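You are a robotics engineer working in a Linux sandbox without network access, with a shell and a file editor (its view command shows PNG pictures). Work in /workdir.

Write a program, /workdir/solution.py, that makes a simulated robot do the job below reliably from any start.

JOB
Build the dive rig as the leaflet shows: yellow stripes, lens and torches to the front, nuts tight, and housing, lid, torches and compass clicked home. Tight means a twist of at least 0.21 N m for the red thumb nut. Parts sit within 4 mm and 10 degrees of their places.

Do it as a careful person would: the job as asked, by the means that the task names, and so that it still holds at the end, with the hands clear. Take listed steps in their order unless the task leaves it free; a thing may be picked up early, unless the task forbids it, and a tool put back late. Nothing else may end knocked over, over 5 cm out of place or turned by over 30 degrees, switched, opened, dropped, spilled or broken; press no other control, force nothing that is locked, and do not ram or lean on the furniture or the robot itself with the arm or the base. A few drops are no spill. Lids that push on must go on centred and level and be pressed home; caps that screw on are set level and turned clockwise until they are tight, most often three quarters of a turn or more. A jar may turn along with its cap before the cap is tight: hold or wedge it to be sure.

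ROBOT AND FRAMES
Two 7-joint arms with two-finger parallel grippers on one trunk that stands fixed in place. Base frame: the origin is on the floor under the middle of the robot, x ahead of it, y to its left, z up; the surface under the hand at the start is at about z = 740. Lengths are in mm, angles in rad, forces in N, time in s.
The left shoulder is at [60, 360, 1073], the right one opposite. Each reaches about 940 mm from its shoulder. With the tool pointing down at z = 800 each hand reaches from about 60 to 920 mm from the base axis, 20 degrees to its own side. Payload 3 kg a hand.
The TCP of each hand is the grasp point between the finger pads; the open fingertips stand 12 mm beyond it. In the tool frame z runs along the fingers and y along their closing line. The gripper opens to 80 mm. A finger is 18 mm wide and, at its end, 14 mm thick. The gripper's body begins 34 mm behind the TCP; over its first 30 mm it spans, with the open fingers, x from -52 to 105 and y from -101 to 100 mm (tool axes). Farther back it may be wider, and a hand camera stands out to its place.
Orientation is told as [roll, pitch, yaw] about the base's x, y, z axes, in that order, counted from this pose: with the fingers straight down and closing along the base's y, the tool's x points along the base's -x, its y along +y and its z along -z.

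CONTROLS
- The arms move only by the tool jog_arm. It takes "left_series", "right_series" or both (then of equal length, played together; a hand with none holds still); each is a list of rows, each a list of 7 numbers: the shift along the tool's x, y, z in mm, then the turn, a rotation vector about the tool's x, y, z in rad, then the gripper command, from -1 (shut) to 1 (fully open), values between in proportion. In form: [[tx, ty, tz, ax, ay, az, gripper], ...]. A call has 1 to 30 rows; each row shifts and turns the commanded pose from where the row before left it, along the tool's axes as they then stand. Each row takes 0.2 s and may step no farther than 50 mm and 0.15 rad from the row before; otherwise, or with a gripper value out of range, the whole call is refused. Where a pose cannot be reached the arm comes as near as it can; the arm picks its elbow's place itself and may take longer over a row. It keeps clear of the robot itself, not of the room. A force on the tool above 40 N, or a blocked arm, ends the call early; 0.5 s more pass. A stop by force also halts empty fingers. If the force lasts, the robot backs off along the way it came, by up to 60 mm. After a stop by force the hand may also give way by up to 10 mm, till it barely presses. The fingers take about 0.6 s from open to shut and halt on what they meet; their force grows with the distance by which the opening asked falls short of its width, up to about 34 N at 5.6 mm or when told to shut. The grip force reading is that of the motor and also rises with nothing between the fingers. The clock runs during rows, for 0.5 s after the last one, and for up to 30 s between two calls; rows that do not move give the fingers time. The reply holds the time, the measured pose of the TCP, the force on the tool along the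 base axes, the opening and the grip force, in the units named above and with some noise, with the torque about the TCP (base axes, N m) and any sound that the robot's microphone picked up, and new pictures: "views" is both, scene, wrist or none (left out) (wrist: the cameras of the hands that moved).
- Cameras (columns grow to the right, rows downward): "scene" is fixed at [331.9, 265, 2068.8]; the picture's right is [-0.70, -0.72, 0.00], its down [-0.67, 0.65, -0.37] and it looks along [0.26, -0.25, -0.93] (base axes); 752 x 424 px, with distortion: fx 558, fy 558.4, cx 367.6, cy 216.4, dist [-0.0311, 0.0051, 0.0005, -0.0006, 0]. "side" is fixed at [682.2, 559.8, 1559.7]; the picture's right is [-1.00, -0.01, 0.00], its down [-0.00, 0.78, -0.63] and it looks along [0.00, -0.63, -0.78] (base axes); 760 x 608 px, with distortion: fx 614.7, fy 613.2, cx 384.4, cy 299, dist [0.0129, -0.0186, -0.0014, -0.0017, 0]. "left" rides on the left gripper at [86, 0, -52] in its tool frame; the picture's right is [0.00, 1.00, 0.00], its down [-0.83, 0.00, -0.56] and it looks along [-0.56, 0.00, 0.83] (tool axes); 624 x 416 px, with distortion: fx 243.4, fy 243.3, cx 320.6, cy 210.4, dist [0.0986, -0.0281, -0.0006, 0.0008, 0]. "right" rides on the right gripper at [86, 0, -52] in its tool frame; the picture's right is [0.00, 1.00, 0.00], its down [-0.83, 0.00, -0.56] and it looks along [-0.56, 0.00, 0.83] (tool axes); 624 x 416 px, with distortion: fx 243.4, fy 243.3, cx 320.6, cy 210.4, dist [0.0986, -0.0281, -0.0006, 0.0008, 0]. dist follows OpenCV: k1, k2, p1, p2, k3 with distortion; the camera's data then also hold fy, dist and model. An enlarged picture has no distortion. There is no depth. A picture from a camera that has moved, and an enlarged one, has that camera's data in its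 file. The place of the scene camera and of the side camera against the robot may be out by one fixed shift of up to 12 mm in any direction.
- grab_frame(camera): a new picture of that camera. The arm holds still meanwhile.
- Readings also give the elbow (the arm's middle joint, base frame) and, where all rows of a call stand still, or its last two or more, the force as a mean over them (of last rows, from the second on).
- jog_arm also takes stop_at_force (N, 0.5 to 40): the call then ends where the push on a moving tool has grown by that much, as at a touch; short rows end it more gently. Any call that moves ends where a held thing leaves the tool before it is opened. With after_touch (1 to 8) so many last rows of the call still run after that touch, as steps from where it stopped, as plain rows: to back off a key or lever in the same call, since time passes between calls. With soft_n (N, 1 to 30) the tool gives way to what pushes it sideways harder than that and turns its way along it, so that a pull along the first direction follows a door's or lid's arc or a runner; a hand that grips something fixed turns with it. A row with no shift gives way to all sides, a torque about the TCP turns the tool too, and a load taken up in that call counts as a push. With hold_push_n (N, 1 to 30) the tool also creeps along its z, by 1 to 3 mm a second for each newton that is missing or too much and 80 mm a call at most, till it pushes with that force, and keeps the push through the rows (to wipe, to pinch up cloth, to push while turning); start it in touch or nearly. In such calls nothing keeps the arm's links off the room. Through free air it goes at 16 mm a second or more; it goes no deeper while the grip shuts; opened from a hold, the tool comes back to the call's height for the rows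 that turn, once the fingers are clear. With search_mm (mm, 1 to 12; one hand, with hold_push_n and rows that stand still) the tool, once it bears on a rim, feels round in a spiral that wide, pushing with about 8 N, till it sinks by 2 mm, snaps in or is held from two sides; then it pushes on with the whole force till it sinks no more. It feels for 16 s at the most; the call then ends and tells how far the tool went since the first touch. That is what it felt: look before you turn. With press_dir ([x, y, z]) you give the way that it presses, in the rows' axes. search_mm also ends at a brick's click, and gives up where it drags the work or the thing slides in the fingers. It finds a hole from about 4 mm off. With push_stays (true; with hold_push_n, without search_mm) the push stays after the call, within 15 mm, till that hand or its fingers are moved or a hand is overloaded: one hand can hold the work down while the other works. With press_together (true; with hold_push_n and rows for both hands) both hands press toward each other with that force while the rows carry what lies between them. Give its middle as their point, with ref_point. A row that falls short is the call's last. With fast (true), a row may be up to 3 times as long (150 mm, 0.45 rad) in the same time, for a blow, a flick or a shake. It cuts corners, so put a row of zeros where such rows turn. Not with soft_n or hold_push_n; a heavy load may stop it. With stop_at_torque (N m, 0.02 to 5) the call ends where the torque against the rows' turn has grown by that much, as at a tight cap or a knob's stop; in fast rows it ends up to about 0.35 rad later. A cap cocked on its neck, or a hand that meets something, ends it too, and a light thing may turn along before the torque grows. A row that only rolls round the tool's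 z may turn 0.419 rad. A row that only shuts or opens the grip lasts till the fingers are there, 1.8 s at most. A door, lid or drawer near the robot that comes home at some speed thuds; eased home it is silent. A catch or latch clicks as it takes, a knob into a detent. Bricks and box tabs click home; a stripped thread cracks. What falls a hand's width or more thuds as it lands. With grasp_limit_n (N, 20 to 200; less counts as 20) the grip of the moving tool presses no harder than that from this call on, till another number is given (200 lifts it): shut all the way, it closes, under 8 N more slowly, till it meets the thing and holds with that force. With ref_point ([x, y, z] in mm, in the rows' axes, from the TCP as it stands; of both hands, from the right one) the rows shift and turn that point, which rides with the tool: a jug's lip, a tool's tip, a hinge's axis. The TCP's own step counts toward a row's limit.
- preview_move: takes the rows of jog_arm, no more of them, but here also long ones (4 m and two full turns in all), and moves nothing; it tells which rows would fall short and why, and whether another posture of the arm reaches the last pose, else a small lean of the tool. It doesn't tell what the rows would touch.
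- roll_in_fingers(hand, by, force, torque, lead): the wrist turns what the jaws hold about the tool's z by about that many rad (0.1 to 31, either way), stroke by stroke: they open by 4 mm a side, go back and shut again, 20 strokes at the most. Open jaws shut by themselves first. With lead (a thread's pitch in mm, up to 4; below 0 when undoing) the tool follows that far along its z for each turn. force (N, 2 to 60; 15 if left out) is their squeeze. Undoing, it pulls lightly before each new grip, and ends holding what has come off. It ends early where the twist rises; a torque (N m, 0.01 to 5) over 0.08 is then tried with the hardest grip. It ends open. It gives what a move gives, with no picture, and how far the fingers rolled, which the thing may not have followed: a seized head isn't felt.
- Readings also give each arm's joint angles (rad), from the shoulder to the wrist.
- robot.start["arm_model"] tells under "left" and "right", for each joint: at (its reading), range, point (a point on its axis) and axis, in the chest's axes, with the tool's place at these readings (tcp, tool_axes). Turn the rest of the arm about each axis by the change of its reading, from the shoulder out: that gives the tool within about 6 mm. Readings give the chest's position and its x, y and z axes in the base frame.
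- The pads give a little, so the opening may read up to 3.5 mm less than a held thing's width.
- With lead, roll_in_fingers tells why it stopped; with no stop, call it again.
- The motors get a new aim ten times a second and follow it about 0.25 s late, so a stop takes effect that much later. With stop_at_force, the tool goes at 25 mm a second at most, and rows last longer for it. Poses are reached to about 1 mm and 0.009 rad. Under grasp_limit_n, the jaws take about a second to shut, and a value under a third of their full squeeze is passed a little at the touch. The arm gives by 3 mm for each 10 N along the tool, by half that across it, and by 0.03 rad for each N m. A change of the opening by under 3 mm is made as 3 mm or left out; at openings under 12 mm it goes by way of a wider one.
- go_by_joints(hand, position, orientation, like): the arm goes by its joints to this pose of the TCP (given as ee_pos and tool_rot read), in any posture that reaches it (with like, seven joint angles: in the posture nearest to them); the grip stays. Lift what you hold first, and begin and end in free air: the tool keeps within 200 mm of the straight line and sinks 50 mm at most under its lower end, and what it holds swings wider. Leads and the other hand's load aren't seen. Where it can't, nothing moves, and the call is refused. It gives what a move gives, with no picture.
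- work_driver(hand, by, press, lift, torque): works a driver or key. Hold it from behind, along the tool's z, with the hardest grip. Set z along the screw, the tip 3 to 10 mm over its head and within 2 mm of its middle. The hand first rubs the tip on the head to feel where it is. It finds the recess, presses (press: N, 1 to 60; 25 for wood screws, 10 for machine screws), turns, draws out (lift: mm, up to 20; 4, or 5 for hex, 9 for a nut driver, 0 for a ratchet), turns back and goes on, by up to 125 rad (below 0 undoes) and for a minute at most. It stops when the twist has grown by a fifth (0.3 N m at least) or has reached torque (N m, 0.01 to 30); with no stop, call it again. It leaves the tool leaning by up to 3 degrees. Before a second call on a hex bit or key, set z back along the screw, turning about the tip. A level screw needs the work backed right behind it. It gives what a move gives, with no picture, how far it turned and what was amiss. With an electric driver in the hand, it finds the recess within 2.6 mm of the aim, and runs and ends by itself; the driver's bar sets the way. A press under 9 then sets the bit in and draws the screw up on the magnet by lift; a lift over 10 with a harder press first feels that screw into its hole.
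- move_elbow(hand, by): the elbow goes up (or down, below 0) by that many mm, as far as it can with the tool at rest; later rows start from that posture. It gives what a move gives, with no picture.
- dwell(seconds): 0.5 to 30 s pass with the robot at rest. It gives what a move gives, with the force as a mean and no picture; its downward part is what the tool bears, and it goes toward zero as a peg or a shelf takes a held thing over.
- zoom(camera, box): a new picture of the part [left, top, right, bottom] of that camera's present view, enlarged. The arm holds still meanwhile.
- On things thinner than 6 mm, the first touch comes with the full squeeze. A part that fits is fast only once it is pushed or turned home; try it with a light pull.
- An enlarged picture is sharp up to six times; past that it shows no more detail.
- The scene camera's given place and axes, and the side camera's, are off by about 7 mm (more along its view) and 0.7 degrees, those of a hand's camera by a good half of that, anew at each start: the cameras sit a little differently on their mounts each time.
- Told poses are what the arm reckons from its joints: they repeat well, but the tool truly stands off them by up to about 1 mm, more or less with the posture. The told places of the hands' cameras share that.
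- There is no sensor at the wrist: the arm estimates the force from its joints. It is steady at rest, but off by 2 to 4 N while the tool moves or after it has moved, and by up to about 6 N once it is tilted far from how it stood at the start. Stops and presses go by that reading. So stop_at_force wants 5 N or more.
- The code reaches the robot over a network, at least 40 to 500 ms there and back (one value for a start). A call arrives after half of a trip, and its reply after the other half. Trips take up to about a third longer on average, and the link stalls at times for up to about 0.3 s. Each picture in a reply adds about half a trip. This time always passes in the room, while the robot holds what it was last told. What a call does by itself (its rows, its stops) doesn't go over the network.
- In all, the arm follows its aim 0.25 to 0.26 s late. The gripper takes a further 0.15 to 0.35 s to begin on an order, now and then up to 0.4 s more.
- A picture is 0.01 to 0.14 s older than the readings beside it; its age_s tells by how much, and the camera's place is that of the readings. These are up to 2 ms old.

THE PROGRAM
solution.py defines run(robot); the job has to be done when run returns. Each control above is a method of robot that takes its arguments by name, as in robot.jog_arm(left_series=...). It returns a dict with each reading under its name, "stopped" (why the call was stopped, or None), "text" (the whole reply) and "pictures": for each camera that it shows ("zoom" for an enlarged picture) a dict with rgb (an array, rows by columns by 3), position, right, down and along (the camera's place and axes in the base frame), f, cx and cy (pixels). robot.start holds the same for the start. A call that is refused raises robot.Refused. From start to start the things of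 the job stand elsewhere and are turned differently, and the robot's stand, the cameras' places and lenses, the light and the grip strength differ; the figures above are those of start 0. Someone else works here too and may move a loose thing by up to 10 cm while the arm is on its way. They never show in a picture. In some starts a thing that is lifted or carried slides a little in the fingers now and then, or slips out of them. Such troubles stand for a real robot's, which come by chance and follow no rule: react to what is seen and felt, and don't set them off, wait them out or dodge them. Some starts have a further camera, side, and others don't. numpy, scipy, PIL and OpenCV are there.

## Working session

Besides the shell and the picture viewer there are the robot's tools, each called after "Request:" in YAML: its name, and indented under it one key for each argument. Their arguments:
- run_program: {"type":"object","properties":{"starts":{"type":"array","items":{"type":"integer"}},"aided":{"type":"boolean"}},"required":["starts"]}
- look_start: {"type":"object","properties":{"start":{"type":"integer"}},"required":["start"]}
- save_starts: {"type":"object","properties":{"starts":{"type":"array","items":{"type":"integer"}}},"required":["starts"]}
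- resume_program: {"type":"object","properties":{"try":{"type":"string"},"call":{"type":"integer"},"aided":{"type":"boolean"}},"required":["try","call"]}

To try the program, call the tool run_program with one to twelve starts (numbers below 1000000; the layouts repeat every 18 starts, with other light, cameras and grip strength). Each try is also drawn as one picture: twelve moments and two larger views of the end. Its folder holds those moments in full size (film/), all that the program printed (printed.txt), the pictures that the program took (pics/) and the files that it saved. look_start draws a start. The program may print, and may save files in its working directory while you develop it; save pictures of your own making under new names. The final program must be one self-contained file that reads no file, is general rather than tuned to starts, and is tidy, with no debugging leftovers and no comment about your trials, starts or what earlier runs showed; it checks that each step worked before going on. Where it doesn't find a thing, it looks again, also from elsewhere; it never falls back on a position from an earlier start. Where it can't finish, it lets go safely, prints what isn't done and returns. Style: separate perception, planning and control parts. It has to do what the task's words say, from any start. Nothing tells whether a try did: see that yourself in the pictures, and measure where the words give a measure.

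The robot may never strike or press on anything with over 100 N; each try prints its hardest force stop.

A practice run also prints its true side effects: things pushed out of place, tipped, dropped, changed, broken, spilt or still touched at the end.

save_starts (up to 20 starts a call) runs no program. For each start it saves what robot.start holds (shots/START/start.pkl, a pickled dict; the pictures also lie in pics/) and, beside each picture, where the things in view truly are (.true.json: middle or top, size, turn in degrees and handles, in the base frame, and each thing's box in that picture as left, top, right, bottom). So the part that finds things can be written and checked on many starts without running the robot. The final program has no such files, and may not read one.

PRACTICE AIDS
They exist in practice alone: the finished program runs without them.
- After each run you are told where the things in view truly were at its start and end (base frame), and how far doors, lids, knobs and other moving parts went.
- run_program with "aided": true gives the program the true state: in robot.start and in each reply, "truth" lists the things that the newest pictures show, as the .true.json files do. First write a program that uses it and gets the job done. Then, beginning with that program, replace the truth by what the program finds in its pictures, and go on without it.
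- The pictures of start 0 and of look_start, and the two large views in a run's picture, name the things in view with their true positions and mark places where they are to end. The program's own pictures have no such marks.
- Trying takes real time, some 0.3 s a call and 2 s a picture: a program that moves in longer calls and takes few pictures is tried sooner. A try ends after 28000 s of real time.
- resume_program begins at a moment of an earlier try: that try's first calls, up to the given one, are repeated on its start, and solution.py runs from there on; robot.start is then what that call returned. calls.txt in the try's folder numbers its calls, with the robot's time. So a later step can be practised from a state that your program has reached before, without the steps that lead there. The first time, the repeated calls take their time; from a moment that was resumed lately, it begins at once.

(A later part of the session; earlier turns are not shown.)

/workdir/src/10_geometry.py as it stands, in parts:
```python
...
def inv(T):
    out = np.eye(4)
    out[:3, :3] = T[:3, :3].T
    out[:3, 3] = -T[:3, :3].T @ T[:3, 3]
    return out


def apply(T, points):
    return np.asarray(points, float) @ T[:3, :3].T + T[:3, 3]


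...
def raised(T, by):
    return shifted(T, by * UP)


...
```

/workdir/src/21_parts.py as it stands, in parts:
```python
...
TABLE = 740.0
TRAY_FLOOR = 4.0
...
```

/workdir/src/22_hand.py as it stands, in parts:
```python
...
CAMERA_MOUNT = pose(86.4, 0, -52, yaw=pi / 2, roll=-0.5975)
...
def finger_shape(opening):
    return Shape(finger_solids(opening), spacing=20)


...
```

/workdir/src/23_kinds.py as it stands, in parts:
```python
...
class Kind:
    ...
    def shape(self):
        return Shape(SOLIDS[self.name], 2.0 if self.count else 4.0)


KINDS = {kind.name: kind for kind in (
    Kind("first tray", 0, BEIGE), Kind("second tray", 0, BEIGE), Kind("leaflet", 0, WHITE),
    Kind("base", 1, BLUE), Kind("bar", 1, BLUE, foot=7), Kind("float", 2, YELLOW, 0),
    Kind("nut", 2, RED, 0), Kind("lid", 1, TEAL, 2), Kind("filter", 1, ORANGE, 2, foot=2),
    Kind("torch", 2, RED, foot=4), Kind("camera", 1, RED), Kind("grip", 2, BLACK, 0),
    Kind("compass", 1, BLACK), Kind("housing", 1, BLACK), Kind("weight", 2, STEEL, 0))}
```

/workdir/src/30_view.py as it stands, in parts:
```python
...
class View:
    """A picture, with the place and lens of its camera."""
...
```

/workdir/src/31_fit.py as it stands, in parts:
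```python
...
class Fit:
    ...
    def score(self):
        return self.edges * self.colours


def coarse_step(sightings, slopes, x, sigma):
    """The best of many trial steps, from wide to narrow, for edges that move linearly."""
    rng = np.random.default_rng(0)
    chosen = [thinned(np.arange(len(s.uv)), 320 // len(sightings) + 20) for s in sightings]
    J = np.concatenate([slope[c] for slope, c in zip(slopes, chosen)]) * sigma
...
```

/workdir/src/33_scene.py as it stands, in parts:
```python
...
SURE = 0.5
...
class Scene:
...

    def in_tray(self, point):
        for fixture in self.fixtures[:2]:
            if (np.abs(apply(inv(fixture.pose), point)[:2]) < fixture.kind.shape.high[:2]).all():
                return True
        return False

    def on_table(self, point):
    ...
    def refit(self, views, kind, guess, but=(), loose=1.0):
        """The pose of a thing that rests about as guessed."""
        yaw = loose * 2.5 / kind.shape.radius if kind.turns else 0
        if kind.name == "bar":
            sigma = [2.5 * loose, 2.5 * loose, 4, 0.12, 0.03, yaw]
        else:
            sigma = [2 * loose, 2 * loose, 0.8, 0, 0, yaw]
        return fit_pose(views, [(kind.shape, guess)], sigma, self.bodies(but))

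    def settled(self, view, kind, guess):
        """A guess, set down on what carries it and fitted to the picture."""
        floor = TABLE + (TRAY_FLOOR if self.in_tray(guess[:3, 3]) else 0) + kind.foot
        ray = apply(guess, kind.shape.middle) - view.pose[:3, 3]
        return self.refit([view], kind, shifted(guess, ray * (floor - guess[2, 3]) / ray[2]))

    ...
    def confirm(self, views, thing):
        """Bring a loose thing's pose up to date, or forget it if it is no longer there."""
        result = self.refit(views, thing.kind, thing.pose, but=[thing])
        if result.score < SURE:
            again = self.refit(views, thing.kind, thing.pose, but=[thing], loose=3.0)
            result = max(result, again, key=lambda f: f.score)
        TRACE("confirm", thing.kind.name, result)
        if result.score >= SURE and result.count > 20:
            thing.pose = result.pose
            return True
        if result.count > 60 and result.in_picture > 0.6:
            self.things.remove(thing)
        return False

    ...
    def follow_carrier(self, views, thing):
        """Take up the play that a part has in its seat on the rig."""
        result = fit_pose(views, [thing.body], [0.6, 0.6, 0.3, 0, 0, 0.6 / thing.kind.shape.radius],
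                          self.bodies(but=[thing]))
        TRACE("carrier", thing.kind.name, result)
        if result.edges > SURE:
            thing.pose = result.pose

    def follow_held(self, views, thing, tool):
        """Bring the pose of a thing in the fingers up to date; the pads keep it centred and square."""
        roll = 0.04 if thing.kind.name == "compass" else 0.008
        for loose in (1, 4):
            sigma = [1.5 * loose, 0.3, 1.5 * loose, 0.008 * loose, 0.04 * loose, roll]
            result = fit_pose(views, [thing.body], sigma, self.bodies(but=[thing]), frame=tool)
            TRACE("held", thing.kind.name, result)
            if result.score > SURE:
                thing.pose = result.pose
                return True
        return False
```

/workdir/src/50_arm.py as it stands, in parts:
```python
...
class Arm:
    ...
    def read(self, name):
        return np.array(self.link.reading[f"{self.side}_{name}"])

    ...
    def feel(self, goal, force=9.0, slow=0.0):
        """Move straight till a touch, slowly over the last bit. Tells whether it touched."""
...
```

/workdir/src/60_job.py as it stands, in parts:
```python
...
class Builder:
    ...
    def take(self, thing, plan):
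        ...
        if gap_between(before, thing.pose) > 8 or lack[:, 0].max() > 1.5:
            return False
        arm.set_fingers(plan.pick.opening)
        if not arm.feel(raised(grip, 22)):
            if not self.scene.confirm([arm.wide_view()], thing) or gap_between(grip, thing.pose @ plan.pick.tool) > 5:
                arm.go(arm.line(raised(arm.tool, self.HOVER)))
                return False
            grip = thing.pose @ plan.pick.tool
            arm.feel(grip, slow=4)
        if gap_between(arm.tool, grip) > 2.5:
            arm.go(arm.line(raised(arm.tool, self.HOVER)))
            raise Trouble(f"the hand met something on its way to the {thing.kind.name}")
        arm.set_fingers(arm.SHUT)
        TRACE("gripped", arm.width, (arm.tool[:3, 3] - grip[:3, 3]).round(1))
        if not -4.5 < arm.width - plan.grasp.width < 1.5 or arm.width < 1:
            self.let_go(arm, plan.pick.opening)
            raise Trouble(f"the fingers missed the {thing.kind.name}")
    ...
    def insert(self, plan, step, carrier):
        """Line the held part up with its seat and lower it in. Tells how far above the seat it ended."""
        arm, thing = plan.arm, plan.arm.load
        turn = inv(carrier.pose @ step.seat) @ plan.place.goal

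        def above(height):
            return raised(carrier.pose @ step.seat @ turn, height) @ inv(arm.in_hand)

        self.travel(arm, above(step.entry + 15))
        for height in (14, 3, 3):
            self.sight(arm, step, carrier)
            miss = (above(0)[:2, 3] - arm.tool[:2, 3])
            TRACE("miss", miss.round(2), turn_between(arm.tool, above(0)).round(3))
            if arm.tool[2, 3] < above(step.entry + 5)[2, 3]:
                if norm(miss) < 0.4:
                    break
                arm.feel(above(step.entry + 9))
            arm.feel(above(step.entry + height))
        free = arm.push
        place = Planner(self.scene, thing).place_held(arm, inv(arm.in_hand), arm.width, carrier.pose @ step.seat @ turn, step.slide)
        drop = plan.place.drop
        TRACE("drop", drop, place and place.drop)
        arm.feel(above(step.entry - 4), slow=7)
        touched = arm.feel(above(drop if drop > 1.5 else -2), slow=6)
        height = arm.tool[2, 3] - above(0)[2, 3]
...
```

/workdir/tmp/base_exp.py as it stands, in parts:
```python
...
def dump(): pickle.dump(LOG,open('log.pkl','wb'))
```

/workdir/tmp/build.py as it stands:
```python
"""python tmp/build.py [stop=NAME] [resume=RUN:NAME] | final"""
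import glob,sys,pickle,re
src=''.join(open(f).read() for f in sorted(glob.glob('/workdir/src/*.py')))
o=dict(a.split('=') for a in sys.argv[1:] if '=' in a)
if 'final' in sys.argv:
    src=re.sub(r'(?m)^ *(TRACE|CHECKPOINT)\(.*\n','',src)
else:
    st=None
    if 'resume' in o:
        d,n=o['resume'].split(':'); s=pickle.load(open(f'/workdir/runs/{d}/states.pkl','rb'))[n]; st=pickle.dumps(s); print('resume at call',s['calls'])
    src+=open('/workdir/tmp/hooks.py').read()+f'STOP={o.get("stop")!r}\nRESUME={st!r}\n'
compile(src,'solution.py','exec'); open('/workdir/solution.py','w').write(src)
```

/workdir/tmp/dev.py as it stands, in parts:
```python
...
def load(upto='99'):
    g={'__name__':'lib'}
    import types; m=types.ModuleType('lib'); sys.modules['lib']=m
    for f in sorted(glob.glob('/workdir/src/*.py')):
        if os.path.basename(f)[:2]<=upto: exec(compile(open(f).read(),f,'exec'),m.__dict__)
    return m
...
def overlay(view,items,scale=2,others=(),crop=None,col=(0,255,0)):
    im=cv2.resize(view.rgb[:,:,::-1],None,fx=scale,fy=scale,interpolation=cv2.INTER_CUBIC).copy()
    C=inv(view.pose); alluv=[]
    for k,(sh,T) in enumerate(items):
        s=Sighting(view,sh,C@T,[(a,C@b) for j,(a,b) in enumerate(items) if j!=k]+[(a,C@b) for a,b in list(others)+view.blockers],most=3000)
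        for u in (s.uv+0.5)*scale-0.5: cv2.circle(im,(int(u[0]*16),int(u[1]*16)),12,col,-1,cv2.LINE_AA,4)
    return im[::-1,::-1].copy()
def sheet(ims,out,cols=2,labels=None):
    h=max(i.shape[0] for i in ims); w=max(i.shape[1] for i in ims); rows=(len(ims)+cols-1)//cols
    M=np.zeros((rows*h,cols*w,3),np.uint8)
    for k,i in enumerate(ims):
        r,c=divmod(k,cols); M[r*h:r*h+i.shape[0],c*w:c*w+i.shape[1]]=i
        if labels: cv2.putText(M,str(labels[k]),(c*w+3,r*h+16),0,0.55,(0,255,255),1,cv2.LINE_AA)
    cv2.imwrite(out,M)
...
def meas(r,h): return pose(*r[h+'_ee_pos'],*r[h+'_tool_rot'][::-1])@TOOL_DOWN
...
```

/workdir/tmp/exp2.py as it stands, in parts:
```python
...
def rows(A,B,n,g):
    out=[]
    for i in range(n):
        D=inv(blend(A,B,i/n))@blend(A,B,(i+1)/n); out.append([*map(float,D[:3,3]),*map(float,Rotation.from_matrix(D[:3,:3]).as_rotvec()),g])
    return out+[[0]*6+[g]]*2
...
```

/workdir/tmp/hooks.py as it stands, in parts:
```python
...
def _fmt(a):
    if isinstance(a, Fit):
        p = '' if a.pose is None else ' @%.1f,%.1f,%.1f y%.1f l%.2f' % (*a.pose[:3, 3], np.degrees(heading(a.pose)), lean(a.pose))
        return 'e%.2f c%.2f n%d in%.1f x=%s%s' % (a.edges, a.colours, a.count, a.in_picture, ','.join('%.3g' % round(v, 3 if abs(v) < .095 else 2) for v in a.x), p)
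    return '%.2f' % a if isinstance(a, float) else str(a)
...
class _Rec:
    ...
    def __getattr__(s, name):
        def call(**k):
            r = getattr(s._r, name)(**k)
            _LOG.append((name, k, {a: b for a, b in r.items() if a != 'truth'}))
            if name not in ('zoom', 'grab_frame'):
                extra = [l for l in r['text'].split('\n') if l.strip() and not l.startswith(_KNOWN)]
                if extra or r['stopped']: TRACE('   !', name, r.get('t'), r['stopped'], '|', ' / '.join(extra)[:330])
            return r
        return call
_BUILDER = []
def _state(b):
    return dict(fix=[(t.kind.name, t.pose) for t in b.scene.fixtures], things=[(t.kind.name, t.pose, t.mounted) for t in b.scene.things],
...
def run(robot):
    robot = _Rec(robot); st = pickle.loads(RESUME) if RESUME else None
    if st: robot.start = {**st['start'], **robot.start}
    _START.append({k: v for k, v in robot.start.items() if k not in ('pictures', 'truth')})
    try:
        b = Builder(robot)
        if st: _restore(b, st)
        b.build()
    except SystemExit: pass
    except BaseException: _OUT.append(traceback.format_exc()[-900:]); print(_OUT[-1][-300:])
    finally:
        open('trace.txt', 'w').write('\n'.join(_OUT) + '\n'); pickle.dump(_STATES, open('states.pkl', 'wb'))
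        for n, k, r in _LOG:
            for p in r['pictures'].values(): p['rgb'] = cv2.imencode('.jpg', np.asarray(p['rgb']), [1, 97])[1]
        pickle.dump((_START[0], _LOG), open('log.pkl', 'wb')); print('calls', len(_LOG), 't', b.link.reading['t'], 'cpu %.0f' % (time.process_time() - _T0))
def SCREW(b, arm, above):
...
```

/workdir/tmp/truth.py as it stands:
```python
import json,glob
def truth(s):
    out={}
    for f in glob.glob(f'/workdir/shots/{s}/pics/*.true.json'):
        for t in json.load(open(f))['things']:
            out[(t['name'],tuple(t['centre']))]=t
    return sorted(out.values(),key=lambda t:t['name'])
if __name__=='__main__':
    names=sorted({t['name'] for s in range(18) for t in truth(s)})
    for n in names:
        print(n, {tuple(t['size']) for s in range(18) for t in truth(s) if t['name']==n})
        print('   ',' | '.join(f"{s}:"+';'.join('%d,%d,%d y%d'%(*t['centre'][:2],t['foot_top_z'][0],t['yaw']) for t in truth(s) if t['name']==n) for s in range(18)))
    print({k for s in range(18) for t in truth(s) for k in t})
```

```bash
cd /workdir; cut -c1-260 runs/012_start0/trace.txt | head -60; wc -l solution.py
```

```text
[8] mount [ 3.427  1.971  6.864 -0.    -0.004  0.001] 0.97
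[21] mount [ 0.356 -1.736 10.06   0.002  0.001  0.002] 1.00
[26] first tray 0.843282 e0.72 c0.78 n657 in1.0 x=0.027,0.5,-0.001 @723.3,238.7,740.0 y-89.9 l0.00
[26] second tray 0.8136985 e0.61 c0.58 n663 in1.0 x=2.53,-0.46,-0.005 @721.0,-338.0,740.0 y-90.1 l0.00
[26] leaflet e0.48 c0.73 n584 in0.5 x=-3.91,-1.1,-0.004 @901.0,-99.5,740.0 y-90.2 l0.00
[26] found base e0.76 c0.85 n672 in1.0 x=0.89,-0.36,0.2,0.011 @730.4,-46.9,740.2 y2.7 l0.00
[26] found bar e0.80 c0.89 n588 in1.0 x=-0.59,-0.12,-1.02,-0.018,-0.009,0.002 @722.9,-407.4,750.0 y0.1 l0.02
[26] found float e0.89 c1.00 n184 in1.0 x=-0.61,0.53,-0.25 @751.9,-346.8,743.7 y0.0 l0.00
[26] found float e0.88 c0.99 n184 in1.0 x=-0.28,-0.74,-0.26 @602.6,-195.9,739.7 y0.0 l0.00
[26] found nut e0.89 c0.99 n141 in1.0 x=-1.86,-0.77,-0.17 @672.3,-257.3,743.8 y0.0 l0.00
[26] found nut e0.88 c0.96 n140 in1.0 x=-0.59,0.62,-0.15 @671.3,-324.0,743.9 y0.0 l0.00
[26] found lid e0.78 c0.96 n282 in1.0 x=0.35,0.78,0.29,-0.021 @635.3,276.2,744.3 y88.9 l0.00
[26] found filter e0.66 c0.93 n126 in1.0 x=-1.68,1.6,-0.23,0.003 @636.2,174.7,745.8 y90.0 l0.00
[26] found torch e0.71 c0.97 n338 in1.0 x=0.062,-0.35,-0.33,0.008 @816.8,-331.1,747.7 y-89.9 l0.00
[26] found torch e0.70 c0.96 n339 in1.0 x=-0.15,-0.67,-0.3,0.002 @816.7,-263.6,747.7 y-89.8 l0.00
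[26] found camera e0.84 c0.94 n345 in1.0 x=0.86,-0.14,0.12,0.004 @686.1,286.8,744.1 y-89.9 l0.00
[26] found grip e0.99 c1.00 n169 in1.0 x=-0.97,0.85,-0.31 @811.8,204.4,743.7 y0.0 l0.00
[26] found compass e0.75 c0.96 n198 in1.0 x=0.14,-0.43,0.1,-0.2 @616.6,-291.3,744.1 y95.0 l0.00
[26] found housing e0.72 c1.00 n602 in1.0 x=-1,0.52,0.037,0.007 @754.0,287.4,744.0 y-89.6 l0.00
[26] found weight e0.92 c0.96 n210 in1.0 x=1.33,0.66,0.062 @821.0,73.4,740.1 y0.0 l0.00
[26] found weight e0.91 c0.97 n208 in1.0 x=1.26,0.013,0.045 @738.4,153.4,744.0 y0.0 l0.00
[26] found grip e0.97 c0.96 n171 in1.0 x=0.83,2.07,-0.15 @826.2,262.0,743.9 y0.0 l0.00
[26] ===== base t=27.8 cpu 17
[26] plan base True 5.30 0.00
[28] confirm base e0.74 c0.91 n685 in0.9 x=-1.94,-1.07,-0.9,-0.001 @728.5,-48.0,739.3 y2.6 l0.00
[28] take base right [717.55 -44.52 764.01  -3.1    0.22   0.  ] 64 [[-9.3, -9.3, -9.3, -9.3], [-46.7, -46.7, -46.7, -46.7]]
[31] confirm base e0.73 c0.80 n695 in0.8 x=-0.17,-0.51,0.22,-0 @728.4,-48.5,739.5 y2.6 l0.00
[32]    ! jog_arm 64.70 stopped in row 8 (right hand): the force on the tool passed its limit at 40 N (the readings are from after the stop); the commanded pose is now the measured one | stops so far: 1, the hardest at 40 N / stopped in row 8 (right hand): the
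[33]    ! jog_arm 66.60 None | stops so far: 1, the hardest at 40 N
[33] gripped 47.80 [1.  0.8 0.4]
[34]    ! jog_arm 68.10 None | stops so far: 1, the hardest at 40 N
[35]    ! jog_arm 72.00 None | stops so far: 1, the hardest at 40 N
[36] held base e0.76 c0.97 n610 in0.7 x=-0.19,-0.067,0.027,0.002,0.004,0 @473.2,-0.7,767.7 y-89.7 l0.00
[37]    ! jog_arm 74.00 None | stops so far: 1, the hardest at 40 N
[38]    ! jog_arm 76.90 stopped in row 9 (right hand): the force on the tool changed by as much as was asked; the commanded pose now lies on the row's line, as far along as the tool got | stops so far: 1, the hardest at 40 N / stopped in row 9 (right hand): th
[38] set down [ 0.2  0.4 -0.3] -2.60
[39]    ! jog_arm 78.20 None | stops so far: 1, the hardest at 40 N
[40]    ! jog_arm 80.00 None | stops so far: 1, the hardest at 40 N
[41] confirm base e0.74 c0.88 n696 in0.8 x=-0.066,0.85,-0.14,-0.006 @474.1,0.1,739.9 y-90.4 l0.00
[41] ===== 0_housing t=80.0 cpu 22
[41] plan housing True 5.10 0.00
[42]    ! jog_arm 88.10 None | stops so far: 1, the hardest at 40 N
[43]    ! jog_arm 92.20 None | stops so far: 1, the hardest at 40 N
[44] confirm housing e0.68 c0.99 n565 in1.0 x=2.03,-0.22,-0.24,-0.002 @753.8,285.4,743.8 y-89.8 l0.00
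[44] confirm lid e0.76 c0.88 n254 in1.0 x=-2.06,-0.3,-0.94,0.009 @635.6,274.1,743.3 y89.4 l0.00
[44] confirm camera e0.75 c0.92 n375 in1.0 x=1.98,0.089,-0.54,0.006 @686.2,284.8,743.6 y-89.6 l0.00
[44] confirm grip e0.96 c1.00 n167 in1.0 x=-0.55,-1.64,-0.92 @811.3,202.8,742.8 y0.0 l0.00
[44] confirm weight e0.62 c0.79 n156 in0.8 x=-0.21,-1.75,-0.26 @738.2,151.7,743.8 y0.0 l0.00
[44] confirm grip e0.96 c1.00 n168 in1.0 x=0.007,-1.89,-1.26 @826.2,260.2,742.6 y0.0 l0.00
[44] take housing left [753.75 289.64 781.55   1.57   0.38   0.  ] 54 [[-9.1, -7.8, -0.9, 11.7], [-18.4, -17.7, -13.8, 13.0]]
[45]    ! jog_arm 94.40 None | stops so far: 1, the hardest at 40 N
[46]    ! jog_arm 97.30 None | stops so far: 1, the hardest at 40 N
[47] confirm housing e0.71 c0.98 n560 in1.0 x=0.35,-0.5,-1.44,-0.005 @753.3,285.0,742.4 y-90.0 l0.00
[48]    ! jog_arm 100.00 None | stops so far: 1, the hardest at 40 N
[49]    ! jog_arm 101.50 None | stops so far: 1, the hardest at 40 N
[49] gripped 37.40 [-0.1  0.1  0.6]
[50]    ! jog_arm 103.00 None | stops so far: 1, the hardest at 40 N
[51]    ! jog_arm 106.90 None | stops so far: 1, the hardest at 40 N
[53] held housing e0.63 c0.85 n1028 in1.0 x=-0.014,-0.001,-0.63,0.006,0.002,-0.002 @477.7,0.1,830.2 y-90.3 l0.00
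[53] rig e0.65 c0.84 n1203 in0.9 x=0.033,1.01,1.81,0.003 @475.1,0.0,741.7 y-90.2 l0.00
1856 solution.py
```

View /workdir/runs/012_start0/film.png

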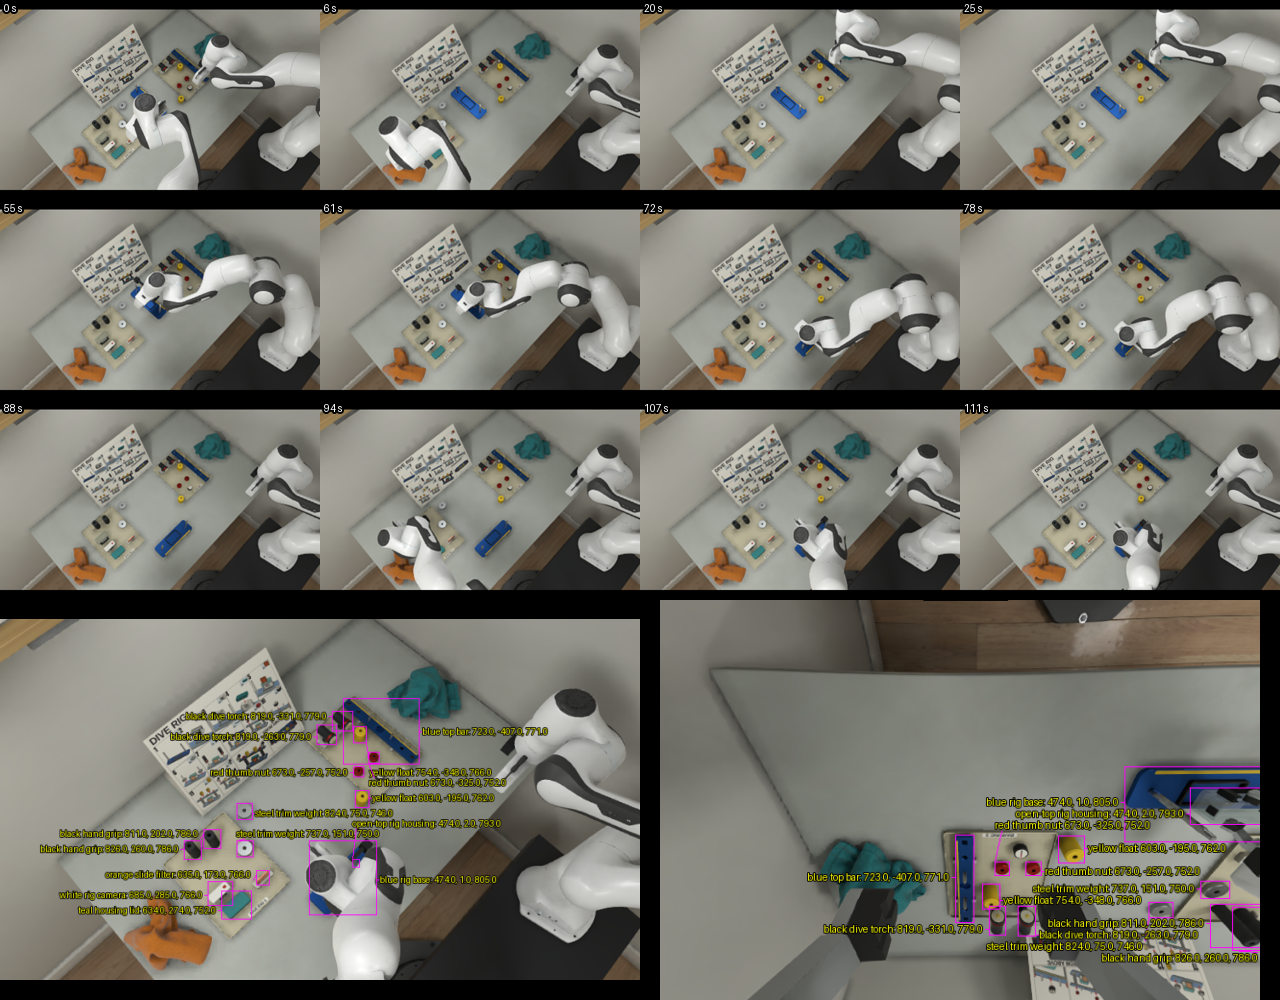

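```bash
cd /workdir; df -h . | tail -1; python - <<'E'
s=open('tmp/hooks.py').read()
s=s.replace("_BUILDER = []\n",'''_FITS = []
_view_init, _fit_pose = View.__init__, fit_pose
def _vi(self, *a, **k): _view_init(self, *a, **k); self.number = len(_LOG) - 1
View.__init__ = _vi
def _names(bodies): return [(next((n for n, k in KINDS.items() if k.__dict__.get('shape') is s), None), T) for s, T in bodies]
def fit_pose(views, bodies, sigma, others=(), frame=None, **o):
    r = _fit_pose(views, bodies, sigma, others, frame, **o); r.number = len(_FITS)
    _FITS.append(dict(views=[(v.number, v.pose, v.grey) for v in views], bodies=_names(bodies), others=_names(others), sigma=sigma, frame=frame, pose=r.pose, score=r.score))
    return r
''')
s=s.replace("return 'e%.2f c%.2f","return '#%d ' % getattr(a, 'number', -1) + 'e%.2f c%.2f")
s=s.replace("pickle.dump((_START[0], _LOG),","pickle.dump((_START[0], _LOG, _FITS),")
s=s.replace("not l.startswith(_KNOWN)]","not l.startswith(_KNOWN + ('stops so far', 'stopped in'))]")
s=s.replace("r['stopped'], '|',","(r['stopped'] or '')[:110], '|',")
open('tmp/hooks.py','w').write(s)
E
cat >> tmp/dev.py <<'E'
class Run:
    def __init__(s,name):
        s.dir=glob.glob(f'/workdir/runs/{name}*')[0]; s.start,s.log,s.fits=pickle.load(open(s.dir+'/log.pkl','rb'))
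    def reading(s,n):
        return next(r for _,_,r in s.log[n::-1] if 'left_ee_pos' in r)
    def view(s,n,place=None,grey=None):
        name,k,r=s.log[n]; p=dict(next(iter(r['pictures'].values()))); p['rgb']=cv2.imdecode(p['rgb'],1); h=k['camera']; rd=s.reading(n)
        v=View(p,place if place is not None else meas(rd,h)@CAMERA_MOUNT,grey); v.tool=meas(rd,h); v.blockers=[(finger_shape(round(rd[h+'_width'])),v.tool)]; return v
    def fit(s,k):
        f=dict(s.fits[k]); f['views']=[s.view(*v) for v in f['views']]
        for key in('bodies','others'): f[key]=[(KINDS[n].shape,T) for n,T in f[key] if n]
        return f
    def show(s,k,scale=1):
        f=s.fit(k); M=f['pose']@inv(f['bodies'][0][1])
        return [overlay(v,[(a,M@T) for a,T in f['bodies']],scale,f['others']) for v in f['views']]
    def calls(s,a,b,h=None):
        for n in range(a-1,min(b,len(s.log))):
            name,k,r=s.log[n]
            if 'left_ee_pos' not in r: continue
            hh=h or k.get('hand') or ('left' if 'left_series' in k else 'right'); rows=np.array(k.get(hh+'_series',[[0]*7]))
            print(n+1,name[:4],hh[0],len(rows),rows[:,:3].sum(0).round(1),k.get('stop_at_force',''),'t',r['t'],r[hh+'_ee_pos'],r[hh+'_tool_rot'],'F',r[hh+'_ft_force'],'M',r[hh+'_wrist_torque'],'w',r[hh+'_width'],'STOP' if r['stopped'] else '')
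E
cat > tmp/v.py <<'E'
"""v.py RUN fits... -> m1.png ; v.py RUN c A B ; v.py RUN p calls..."""
from dev import *
R=Run(sys.argv[1]); a=sys.argv[2:]
if a[0]=='c': R.calls(int(a[1]),int(a[2]))
elif a[0]=='p': sheet([R.view(int(n)-1).rgb[::-1,::-1,::-1] for n in a[1:]],'/workdir/tmp/m1.png',2,a[1:])
else:
    ims=[(im,k) for k in a for im in R.show(int(k))]; sheet([i for i,k in ims],'/workdir/tmp/m1.png',2,[k for i,k in ims])
E
cd tmp; python - <<'E'
import pickle
st,L=pickle.load(open('/workdir/runs/012_start0/log.pkl','rb'))
for n in (29,31,32,37):
    name,k,r=L[n]; print(n+1,[[round(x,2) for x in row[:3]] for row in k['right_series']][-9:],r['t'],r['right_ee_pos'],r['right_ft_force'],r['right_wrist_torque'],r['right_joint angles'])
print(L[31][2]['text'][:600])
E
tail -n +61 /workdir/runs/012_start0/trace.txt | head -8 | cut -c1-200
```

```text
/dev/vda        252G  1.9G   80G   3% /
30 [[-1.89, 0.2, 7.52], [-1.89, 0.19, 7.52], [-1.89, 0.19, 7.52], [-1.89, 0.19, 7.52], [-1.89, 0.19, 7.52], [-1.89, 0.18, 7.52], [-1.89, 0.18, 7.52], [-1.89, 0.18, 7.52], [0.0, 0.0, 0.0]] 61.5 [717.5, -44.8, 786.4] [2.6, 0.5, 0.2] [0.06, 0.35, -0.1] [0.103, 0.929, 0.41, 1.55, -0.735, 0.602, -2.269]
32 [[-1.4, 0.05, 5.89], [-1.4, 0.05, 5.89], [-1.39, 0.06, 5.89], [-0.23, 0.01, 0.97], [-0.23, 0.01, 0.97], [-0.23, 0.01, 0.97], [-0.23, 0.01, 0.97], [0.0, 0.0, 0.0]] 64.7 [717.4, -44.2, 766.1] [2.3, 0.8, -0.4] [0.04, 0.3, -0.11] [0.112, 0.972, 0.4, 1.525, -0.742, 0.586, -2.272]
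33 [[0.0, 0.0, 0.0], [0.0, 0.0, 0.0]] 66.6 [718.4, -44.2, 764.6] [2.9, -2.5, -0.1] [0.28, 0.45, 0.09] [0.113, 0.977, 0.398, 1.518, -0.742, 0.588, -2.272]
38 [[-1.05, -0.06, 4.37], [-0.27, -0.02, 1.11], [-0.27, -0.02, 1.11], [-0.27, -0.02, 1.11], [-0.27, -0.02, 1.11], [-0.27, -0.02, 1.11], [-0.27, -0.02, 1.11], [-0.27, -0.02, 1.11], [0.0, 0.0, 0.0]] 76.9 [477.4, 10.0, 764.8] [0.9, -0.6, -2.6] [-0.14, 0.24, -0.19] [0.545, 0.634, 0.204, 2.021, -0.449, 0.698, -0.475]
t: 64.7
left_ee_pos: [339.4, 399.6, 1057.6]
left_tool_rot: [-0.002, -0.003, 0.004]
left_ft_force: [0.2, 2.0, 0.8]
left_wrist_torque: [-0.28, 0.15, 0.03]
left_width: 80.0
left_grip_force: 0.1
left_joint angles: [0.063, -0.901, -0.192, 2.852, -0.161, 1.182, 0.005]
left_elbow: [-135.9, 388.0, 1333.1]
right_ee_pos: [717.4, -44.2, 766.1]
right_tool_rot: [0.0, 0.222, -3.093]
right_ft_force: [2.3, 0.8, -0.4]
right_wrist_torque: [0.04, 0.3, -0.11]
right_width: 64.0
right_grip_force: 0.0
right_joint angles: [0.112, 0.972, 0.4, 1.525, -0.742, 0.586, -2.272]
right_elbow: [357.9, -294.0, 1188.1]
right joi
[53] miss [ 1.43 -0.09] [-0.     0.001  0.002]
[54]    ! jog_arm 110.70 None | stops so far: 1, the hardest at 40 N
[56] held housing e0.61 c0.65 n1028 in1.0 x=0.13,0.003,-0.1,0.002,-0,0.001 @479.5,0.5,773.6 y-90.3 l0.00
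[56] held housing e0.61 c0.65 n1028 in1.0 x=0.14,0.012,-0.11,0.003,-0,0.001 @479.5,0.5,773.6 y-90.3 l0.00
Traceback (most recent call last):
  File "solution.py", line 1842, in run
    b.build()
    ~~~~~~~^^
```

```bash
cd /workdir; python - <<'E'
s=open('src/33_scene.py').read()
s=s.replace('''        else:
            sigma = [2 * loose, 2 * loose, 0.8, 0, 0, yaw]
''','''        else:
            sigma = [2 * loose, 2 * loose, 0.3, 0, 0, yaw]
            guess = raised(guess, self.floor(guess[:3, 3]) + kind.foot - guess[2, 3])
''')
s=s.replace('''    def in_tray(self, point):
        for fixture in self.fixtures[:2]:
            if (np.abs(apply(inv(fixture.pose), point)[:2]) < fixture.kind.shape.high[:2]).all():
                return True
        return False
''','''    def floor(self, point):
        for tray in self.fixtures[:2]:
            if (np.abs(apply(inv(tray.pose), point)[:2]) < tray.kind.shape.high[:2]).all():
                return TABLE + TRAY_FLOOR
        return TABLE
''')
s=s.replace('''TABLE + (TRAY_FLOOR if self.in_tray(guess[:3, 3]) else 0) + kind.foot''','''self.floor(guess[:3, 3]) + kind.foot''')
s=s.replace('''            if result.score > SURE:
                thing.pose = result.pose
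                return True
        return False
''','''            if result.edges > SURE and result.colours > 0.5:
                thing.pose = result.pose
                return True
        return False
''')
open('src/33_scene.py','w').write(s)
s=open('src/60_job.py').read()
s=s.replace("arm.feel(grip, slow=4)","arm.feel(grip, slow=10)").replace("for height in (14, 3, 3):","for height in (14, 4, 4):").replace("step.entry + 5)","step.entry + 6)").replace("step.entry + 9)","step.entry + 10)")
open('src/60_job.py','w').write(s)
E
python tmp/build.py stop=9_nut resume=012_start0:0_housing
```

```text
resume at call 41
```

Request:
resume_program:
  try: "012_start0"
  call: 41

```text
start 0: the program ran to its end; ended at 113 s after 15 calls; force stops 1, the hardest at 40 N; side effects: lr housing is still touched; picture: runs/013_start0/film.png
truly, at the start (base frame, mm): blue rig base middle [729.0, -49.0, 805.0], turned 3.0 degrees; steel trim weight middle [824.0, 75.0, 746.0], turned 3.0 degrees; black hand grip middle [826.0, 260.0, 786.0], turned -134.0 degrees; steel trim weight middle [737.0, 151.0, 750.0], turned -2.0 degrees; black hand grip middle [811.0, 202.0, 786.0], turned -42.0 degrees; white rig camera middle [685.0, 285.0, 766.0], turned -90.0 degrees; orange slide filter middle [635.0, 173.0, 766.0], turned -90.0 degrees; blue top bar middle [723.0, -407.0, 771.0], turned 0.0 degrees; yellow float middle [603.0, -195.0, 762.0], turned 79.0 degrees; yellow float middle [754.0, -348.0, 766.0], turned -121.0 degrees; open-top rig housing middle [748.0, 285.0, 763.0], turned -90.0 degrees; teal housing lid middle [634.0, 274.0, 752.0], turned 89.0 degrees; red thumb nut middle [673.0, -257.0, 752.0], turned -90.0 degrees; red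 thumb nut middle [673.0, -325.0, 752.0], turned -90.0 degrees; black dive torch middle [819.0, -263.0, 779.0], turned -90.0 degrees; black dive torch middle [819.0, -331.0, 779.0], turned -90.0 degrees
truly, at the end (base frame, mm): blue rig base middle [474.0, 1.0, 805.0], turned -90.0 degrees; steel trim weight middle [824.0, 75.0, 746.0], turned 3.0 degrees; black hand grip middle [826.0, 260.0, 786.0], turned -134.0 degrees; steel trim weight middle [737.0, 151.0, 750.0], turned -2.0 degrees; black hand grip middle [811.0, 202.0, 786.0], turned -42.0 degrees; white rig camera middle [685.0, 285.0, 766.0], turned -90.0 degrees; orange slide filter middle [635.0, 173.0, 766.0], turned -90.0 degrees; blue top bar middle [723.0, -407.0, 771.0], turned 0.0 degrees; yellow float middle [603.0, -195.0, 762.0], turned 79.0 degrees; yellow float middle [754.0, -348.0, 766.0], turned -121.0 degrees; open-top rig housing middle [475.0, 1.0, 793.0], turned -90.0 degrees; teal housing lid middle [634.0, 274.0, 752.0], turned 89.0 degrees; red thumb nut middle [673.0, -257.0, 752.0], turned -90.0 degrees; red thumb nut middle [673.0, -325.0, 752.0], turned -90.0 degrees; black dive torch middle [819.0, -263.0, 779.0], turned -90.0 degrees; black dive torch middle [819.0, -331.0, 779.0], turned -90.0 degrees
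, carrier)
    ~~~~~~~~~~~^^^^^^^^^^^^^^^^^^^^^
  File "solution.py", line 1742, in insert
    self.sight(arm, step, carrier)
    ~~~~~~~~~~^^^^^^^^^^^^^^^^^^^^
  File "solution.py", line 1728, in sight
    raise Trouble("the rig is not where it was")
<run_path>.Trouble: the rig is not where it was

calls 15 t 112.9 cpu 5
```

```bash
cd /workdir; grep -v "^  " runs/013_start0/trace.txt | tail -12 | cut -c1-200; cd tmp; python v.py 013 9 10
```

```text
[3] take housing left [753.4  289.65 781.72   1.57   0.38   0.  ] 54 [[-9.0, -6.2, -0.8, 11.8], [-18.3, -17.6, -14.0, 13.8]]
[6] confirm housing #11 e0.71 c0.98 n562 in1.0 x=0.4,-0.088,-0.9,-0.001 @753.3,285.0,743.1 y-90.0 l0.00
[8] gripped 37.40 [ 0.2 -0.6 -0.1]
[12] held housing #12 e0.63 c0.87 n1030 in1.0 x=-0.35,-0.007,0.4,0.004,-0.001,-0.001 @478.6,-0.0,830.3 y-90.3 l0.00
[12] rig #13 e0.65 c0.82 n1123 in1.0 x=0.044,0.76,1.72,0.003 @474.9,0.0,741.6 y-90.2 l0.00
[12] miss [0.18 0.08] [-0.001 -0.003  0.002]
[15] held housing #14 e0.60 c0.64 n1029 in1.0 x=0.059,-0.011,-0.045,-0.001,-0,-0.001 @480.0,-0.3,773.2 y-89.9 l0.01
[15] rig #15 e0.61 c0.81 n1033 in0.9 x=0.35,0.1,-0.051,-0.002 @475.0,-0.3,741.5 y-90.3 l0.00
[15] rig #16 e0.61 c0.81 n1033 in0.9 x=0.35,0.1,-0.051,-0.002 @475.0,-0.3,741.5 y-90.3 l0.00
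Traceback (most recent call last):
<run_path>.Trouble: the rig is not where it was
```

```bash
cd /workdir/tmp; python v.py 013 14 15
```

```text
(no output)
```

View /workdir/tmp/m1.png

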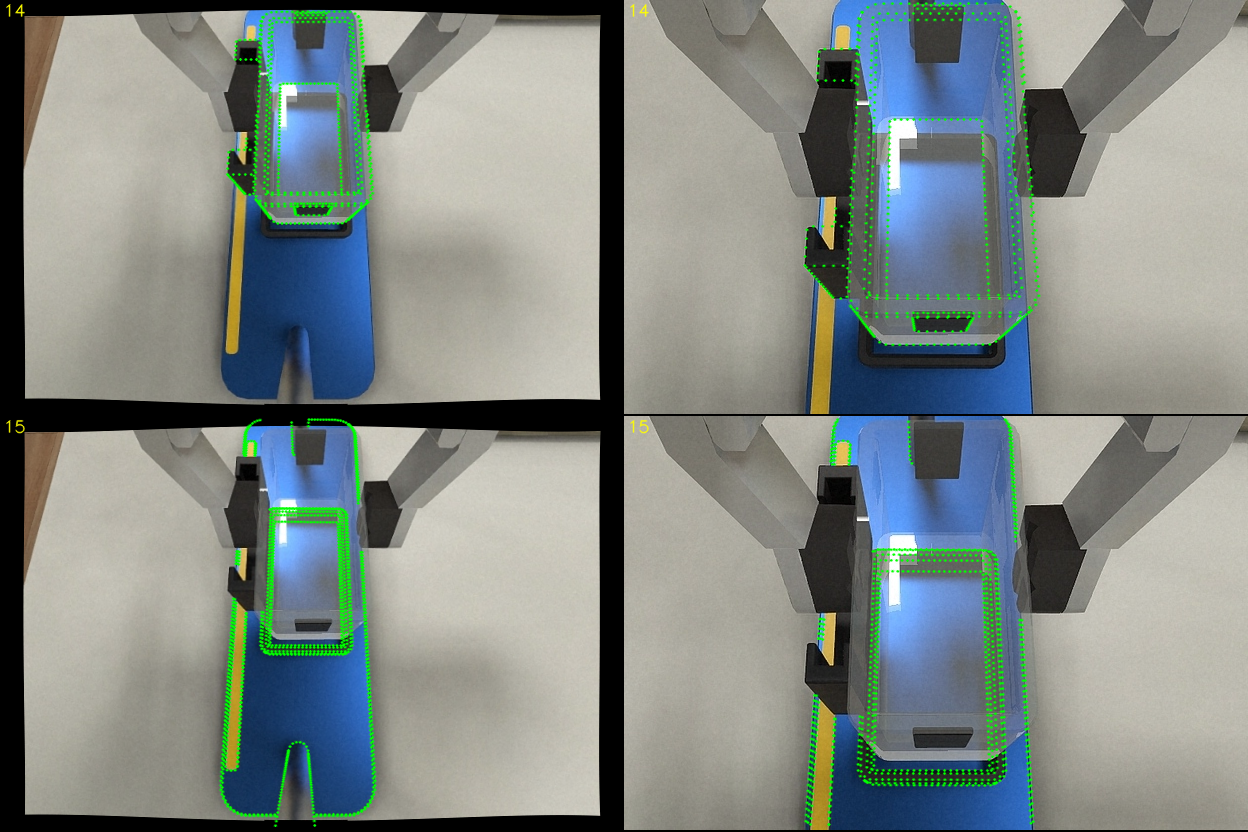

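```bash
cd /workdir; python - <<'E'
s=open('src/33_scene.py').read()
s=s.replace("if result.edges > SURE and result.colours > 0.5:","if result.holds:")
s=s.replace('''        if result.score < SURE:
            return False
        motion''','''        if not result.holds:
            return False
        motion''')
s=s.replace("        if result.edges > SURE:\n","        if result.holds:\n")
open('src/33_scene.py','w').write(s)
s=open('src/31_fit.py').read()
s=s.replace('''        return self.edges * self.colours
''','''        return self.edges * self.colours

    @property
    def holds(self):
        """Whether the fit is good enough for a thing that is expected there."""
        return self.edges > 0.42 and self.colours > 0.5 and self.count > 30
''')
open('src/31_fit.py','w').write(s)
E
python tmp/build.py stop=9_nut resume=012_start0:0_housing
```

```text
resume at call 41
```

Request:
resume_program:
  try: "012_start0"
  call: 41

```text
start 0: the program ran to its end; ended at 287 s after 126 calls; force stops 0; side effects: none; picture: runs/014_start0/film.png
truly, at the start (base frame, mm): blue rig base middle [729.0, -49.0, 805.0], turned 3.0 degrees; steel trim weight middle [824.0, 75.0, 746.0], turned 3.0 degrees; black hand grip middle [826.0, 260.0, 786.0], turned -134.0 degrees; steel trim weight middle [737.0, 151.0, 750.0], turned -2.0 degrees; black hand grip middle [811.0, 202.0, 786.0], turned -42.0 degrees; white rig camera middle [685.0, 285.0, 766.0], turned -90.0 degrees; orange slide filter middle [635.0, 173.0, 766.0], turned -90.0 degrees; blue top bar middle [723.0, -407.0, 771.0], turned 0.0 degrees; yellow float middle [603.0, -195.0, 762.0], turned 79.0 degrees; yellow float middle [754.0, -348.0, 766.0], turned -121.0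 degrees; open-top rig housing middle [748.0, 285.0, 763.0], turned -90.0 degrees; teal housing lid middle [634.0, 274.0, 752.0], turned 89.0 degrees; red thumb nut middle [673.0, -257.0, 752.0], turned -90.0 degrees; red thumb nut middle [673.0, -325.0, 752.0], turned -90.0 degrees; black dive torch middle [819.0, -263.0, 779.0], turned -90.0 degrees; black dive torch middle [819.0, -331.0, 779.0], turned -90.0 degrees
truly, at the end (base frame, mm): blue rig base middle [474.0, 2.0, 805.0], turned -90.0 degrees; steel trim weight middle [824.0, 75.0, 746.0], turned 3.0 degrees; black hand grip middle [826.0, 260.0, 786.0], turned -134.0 degrees; steel trim weight middle [475.0, 94.0, 758.0], turned -91.0 degrees; black hand grip middle [811.0, 202.0, 786.0], turned -42.0 degrees; white rig camera middle [479.0, 4.0, 778.0], turned -91.0 degrees; orange slide filter middle [455.0, 2.0, 785.0], turned 89.0 degrees; blue top bar middle [723.0, -407.0, 771.0], turned 0.0 degrees; yellow float middle [603.0, -195.0, 762.0], turned 79.0 degrees; yellow float middle [754.0, -348.0, 766.0], turned -121.0 degrees; open-top rig housing middle [474.0, 2.0, 771.0], turned -90.0 degrees; teal housing lid middle [478.0, 2.0, 798.0], turned 90.0 degrees; red thumb nut middle [673.0, -257.0, 752.0], turned -90.0 degrees; red thumb nut middle [673.0, -325.0, 752.0], turned -90.0 degrees; black dive torch middle [819.0, -263.0, 779.0], turned -90.0 degrees; black dive torch middle [819.0, -331.0, 779.0], turned -90.0 degrees
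olution.py", line 1784, in mount
    plan = self.fetch(KINDS[step.part], carrier.pose @ step.seat, step.slide, 0.05 if step.screws else 1.1)
  File "solution.py", line 1714, in fetch
    raise Trouble(f"there is no way to take the {kind.name}")
<run_path>.Trouble: there is no way to take the weight

calls 126 t 286.3 cpu 24
```

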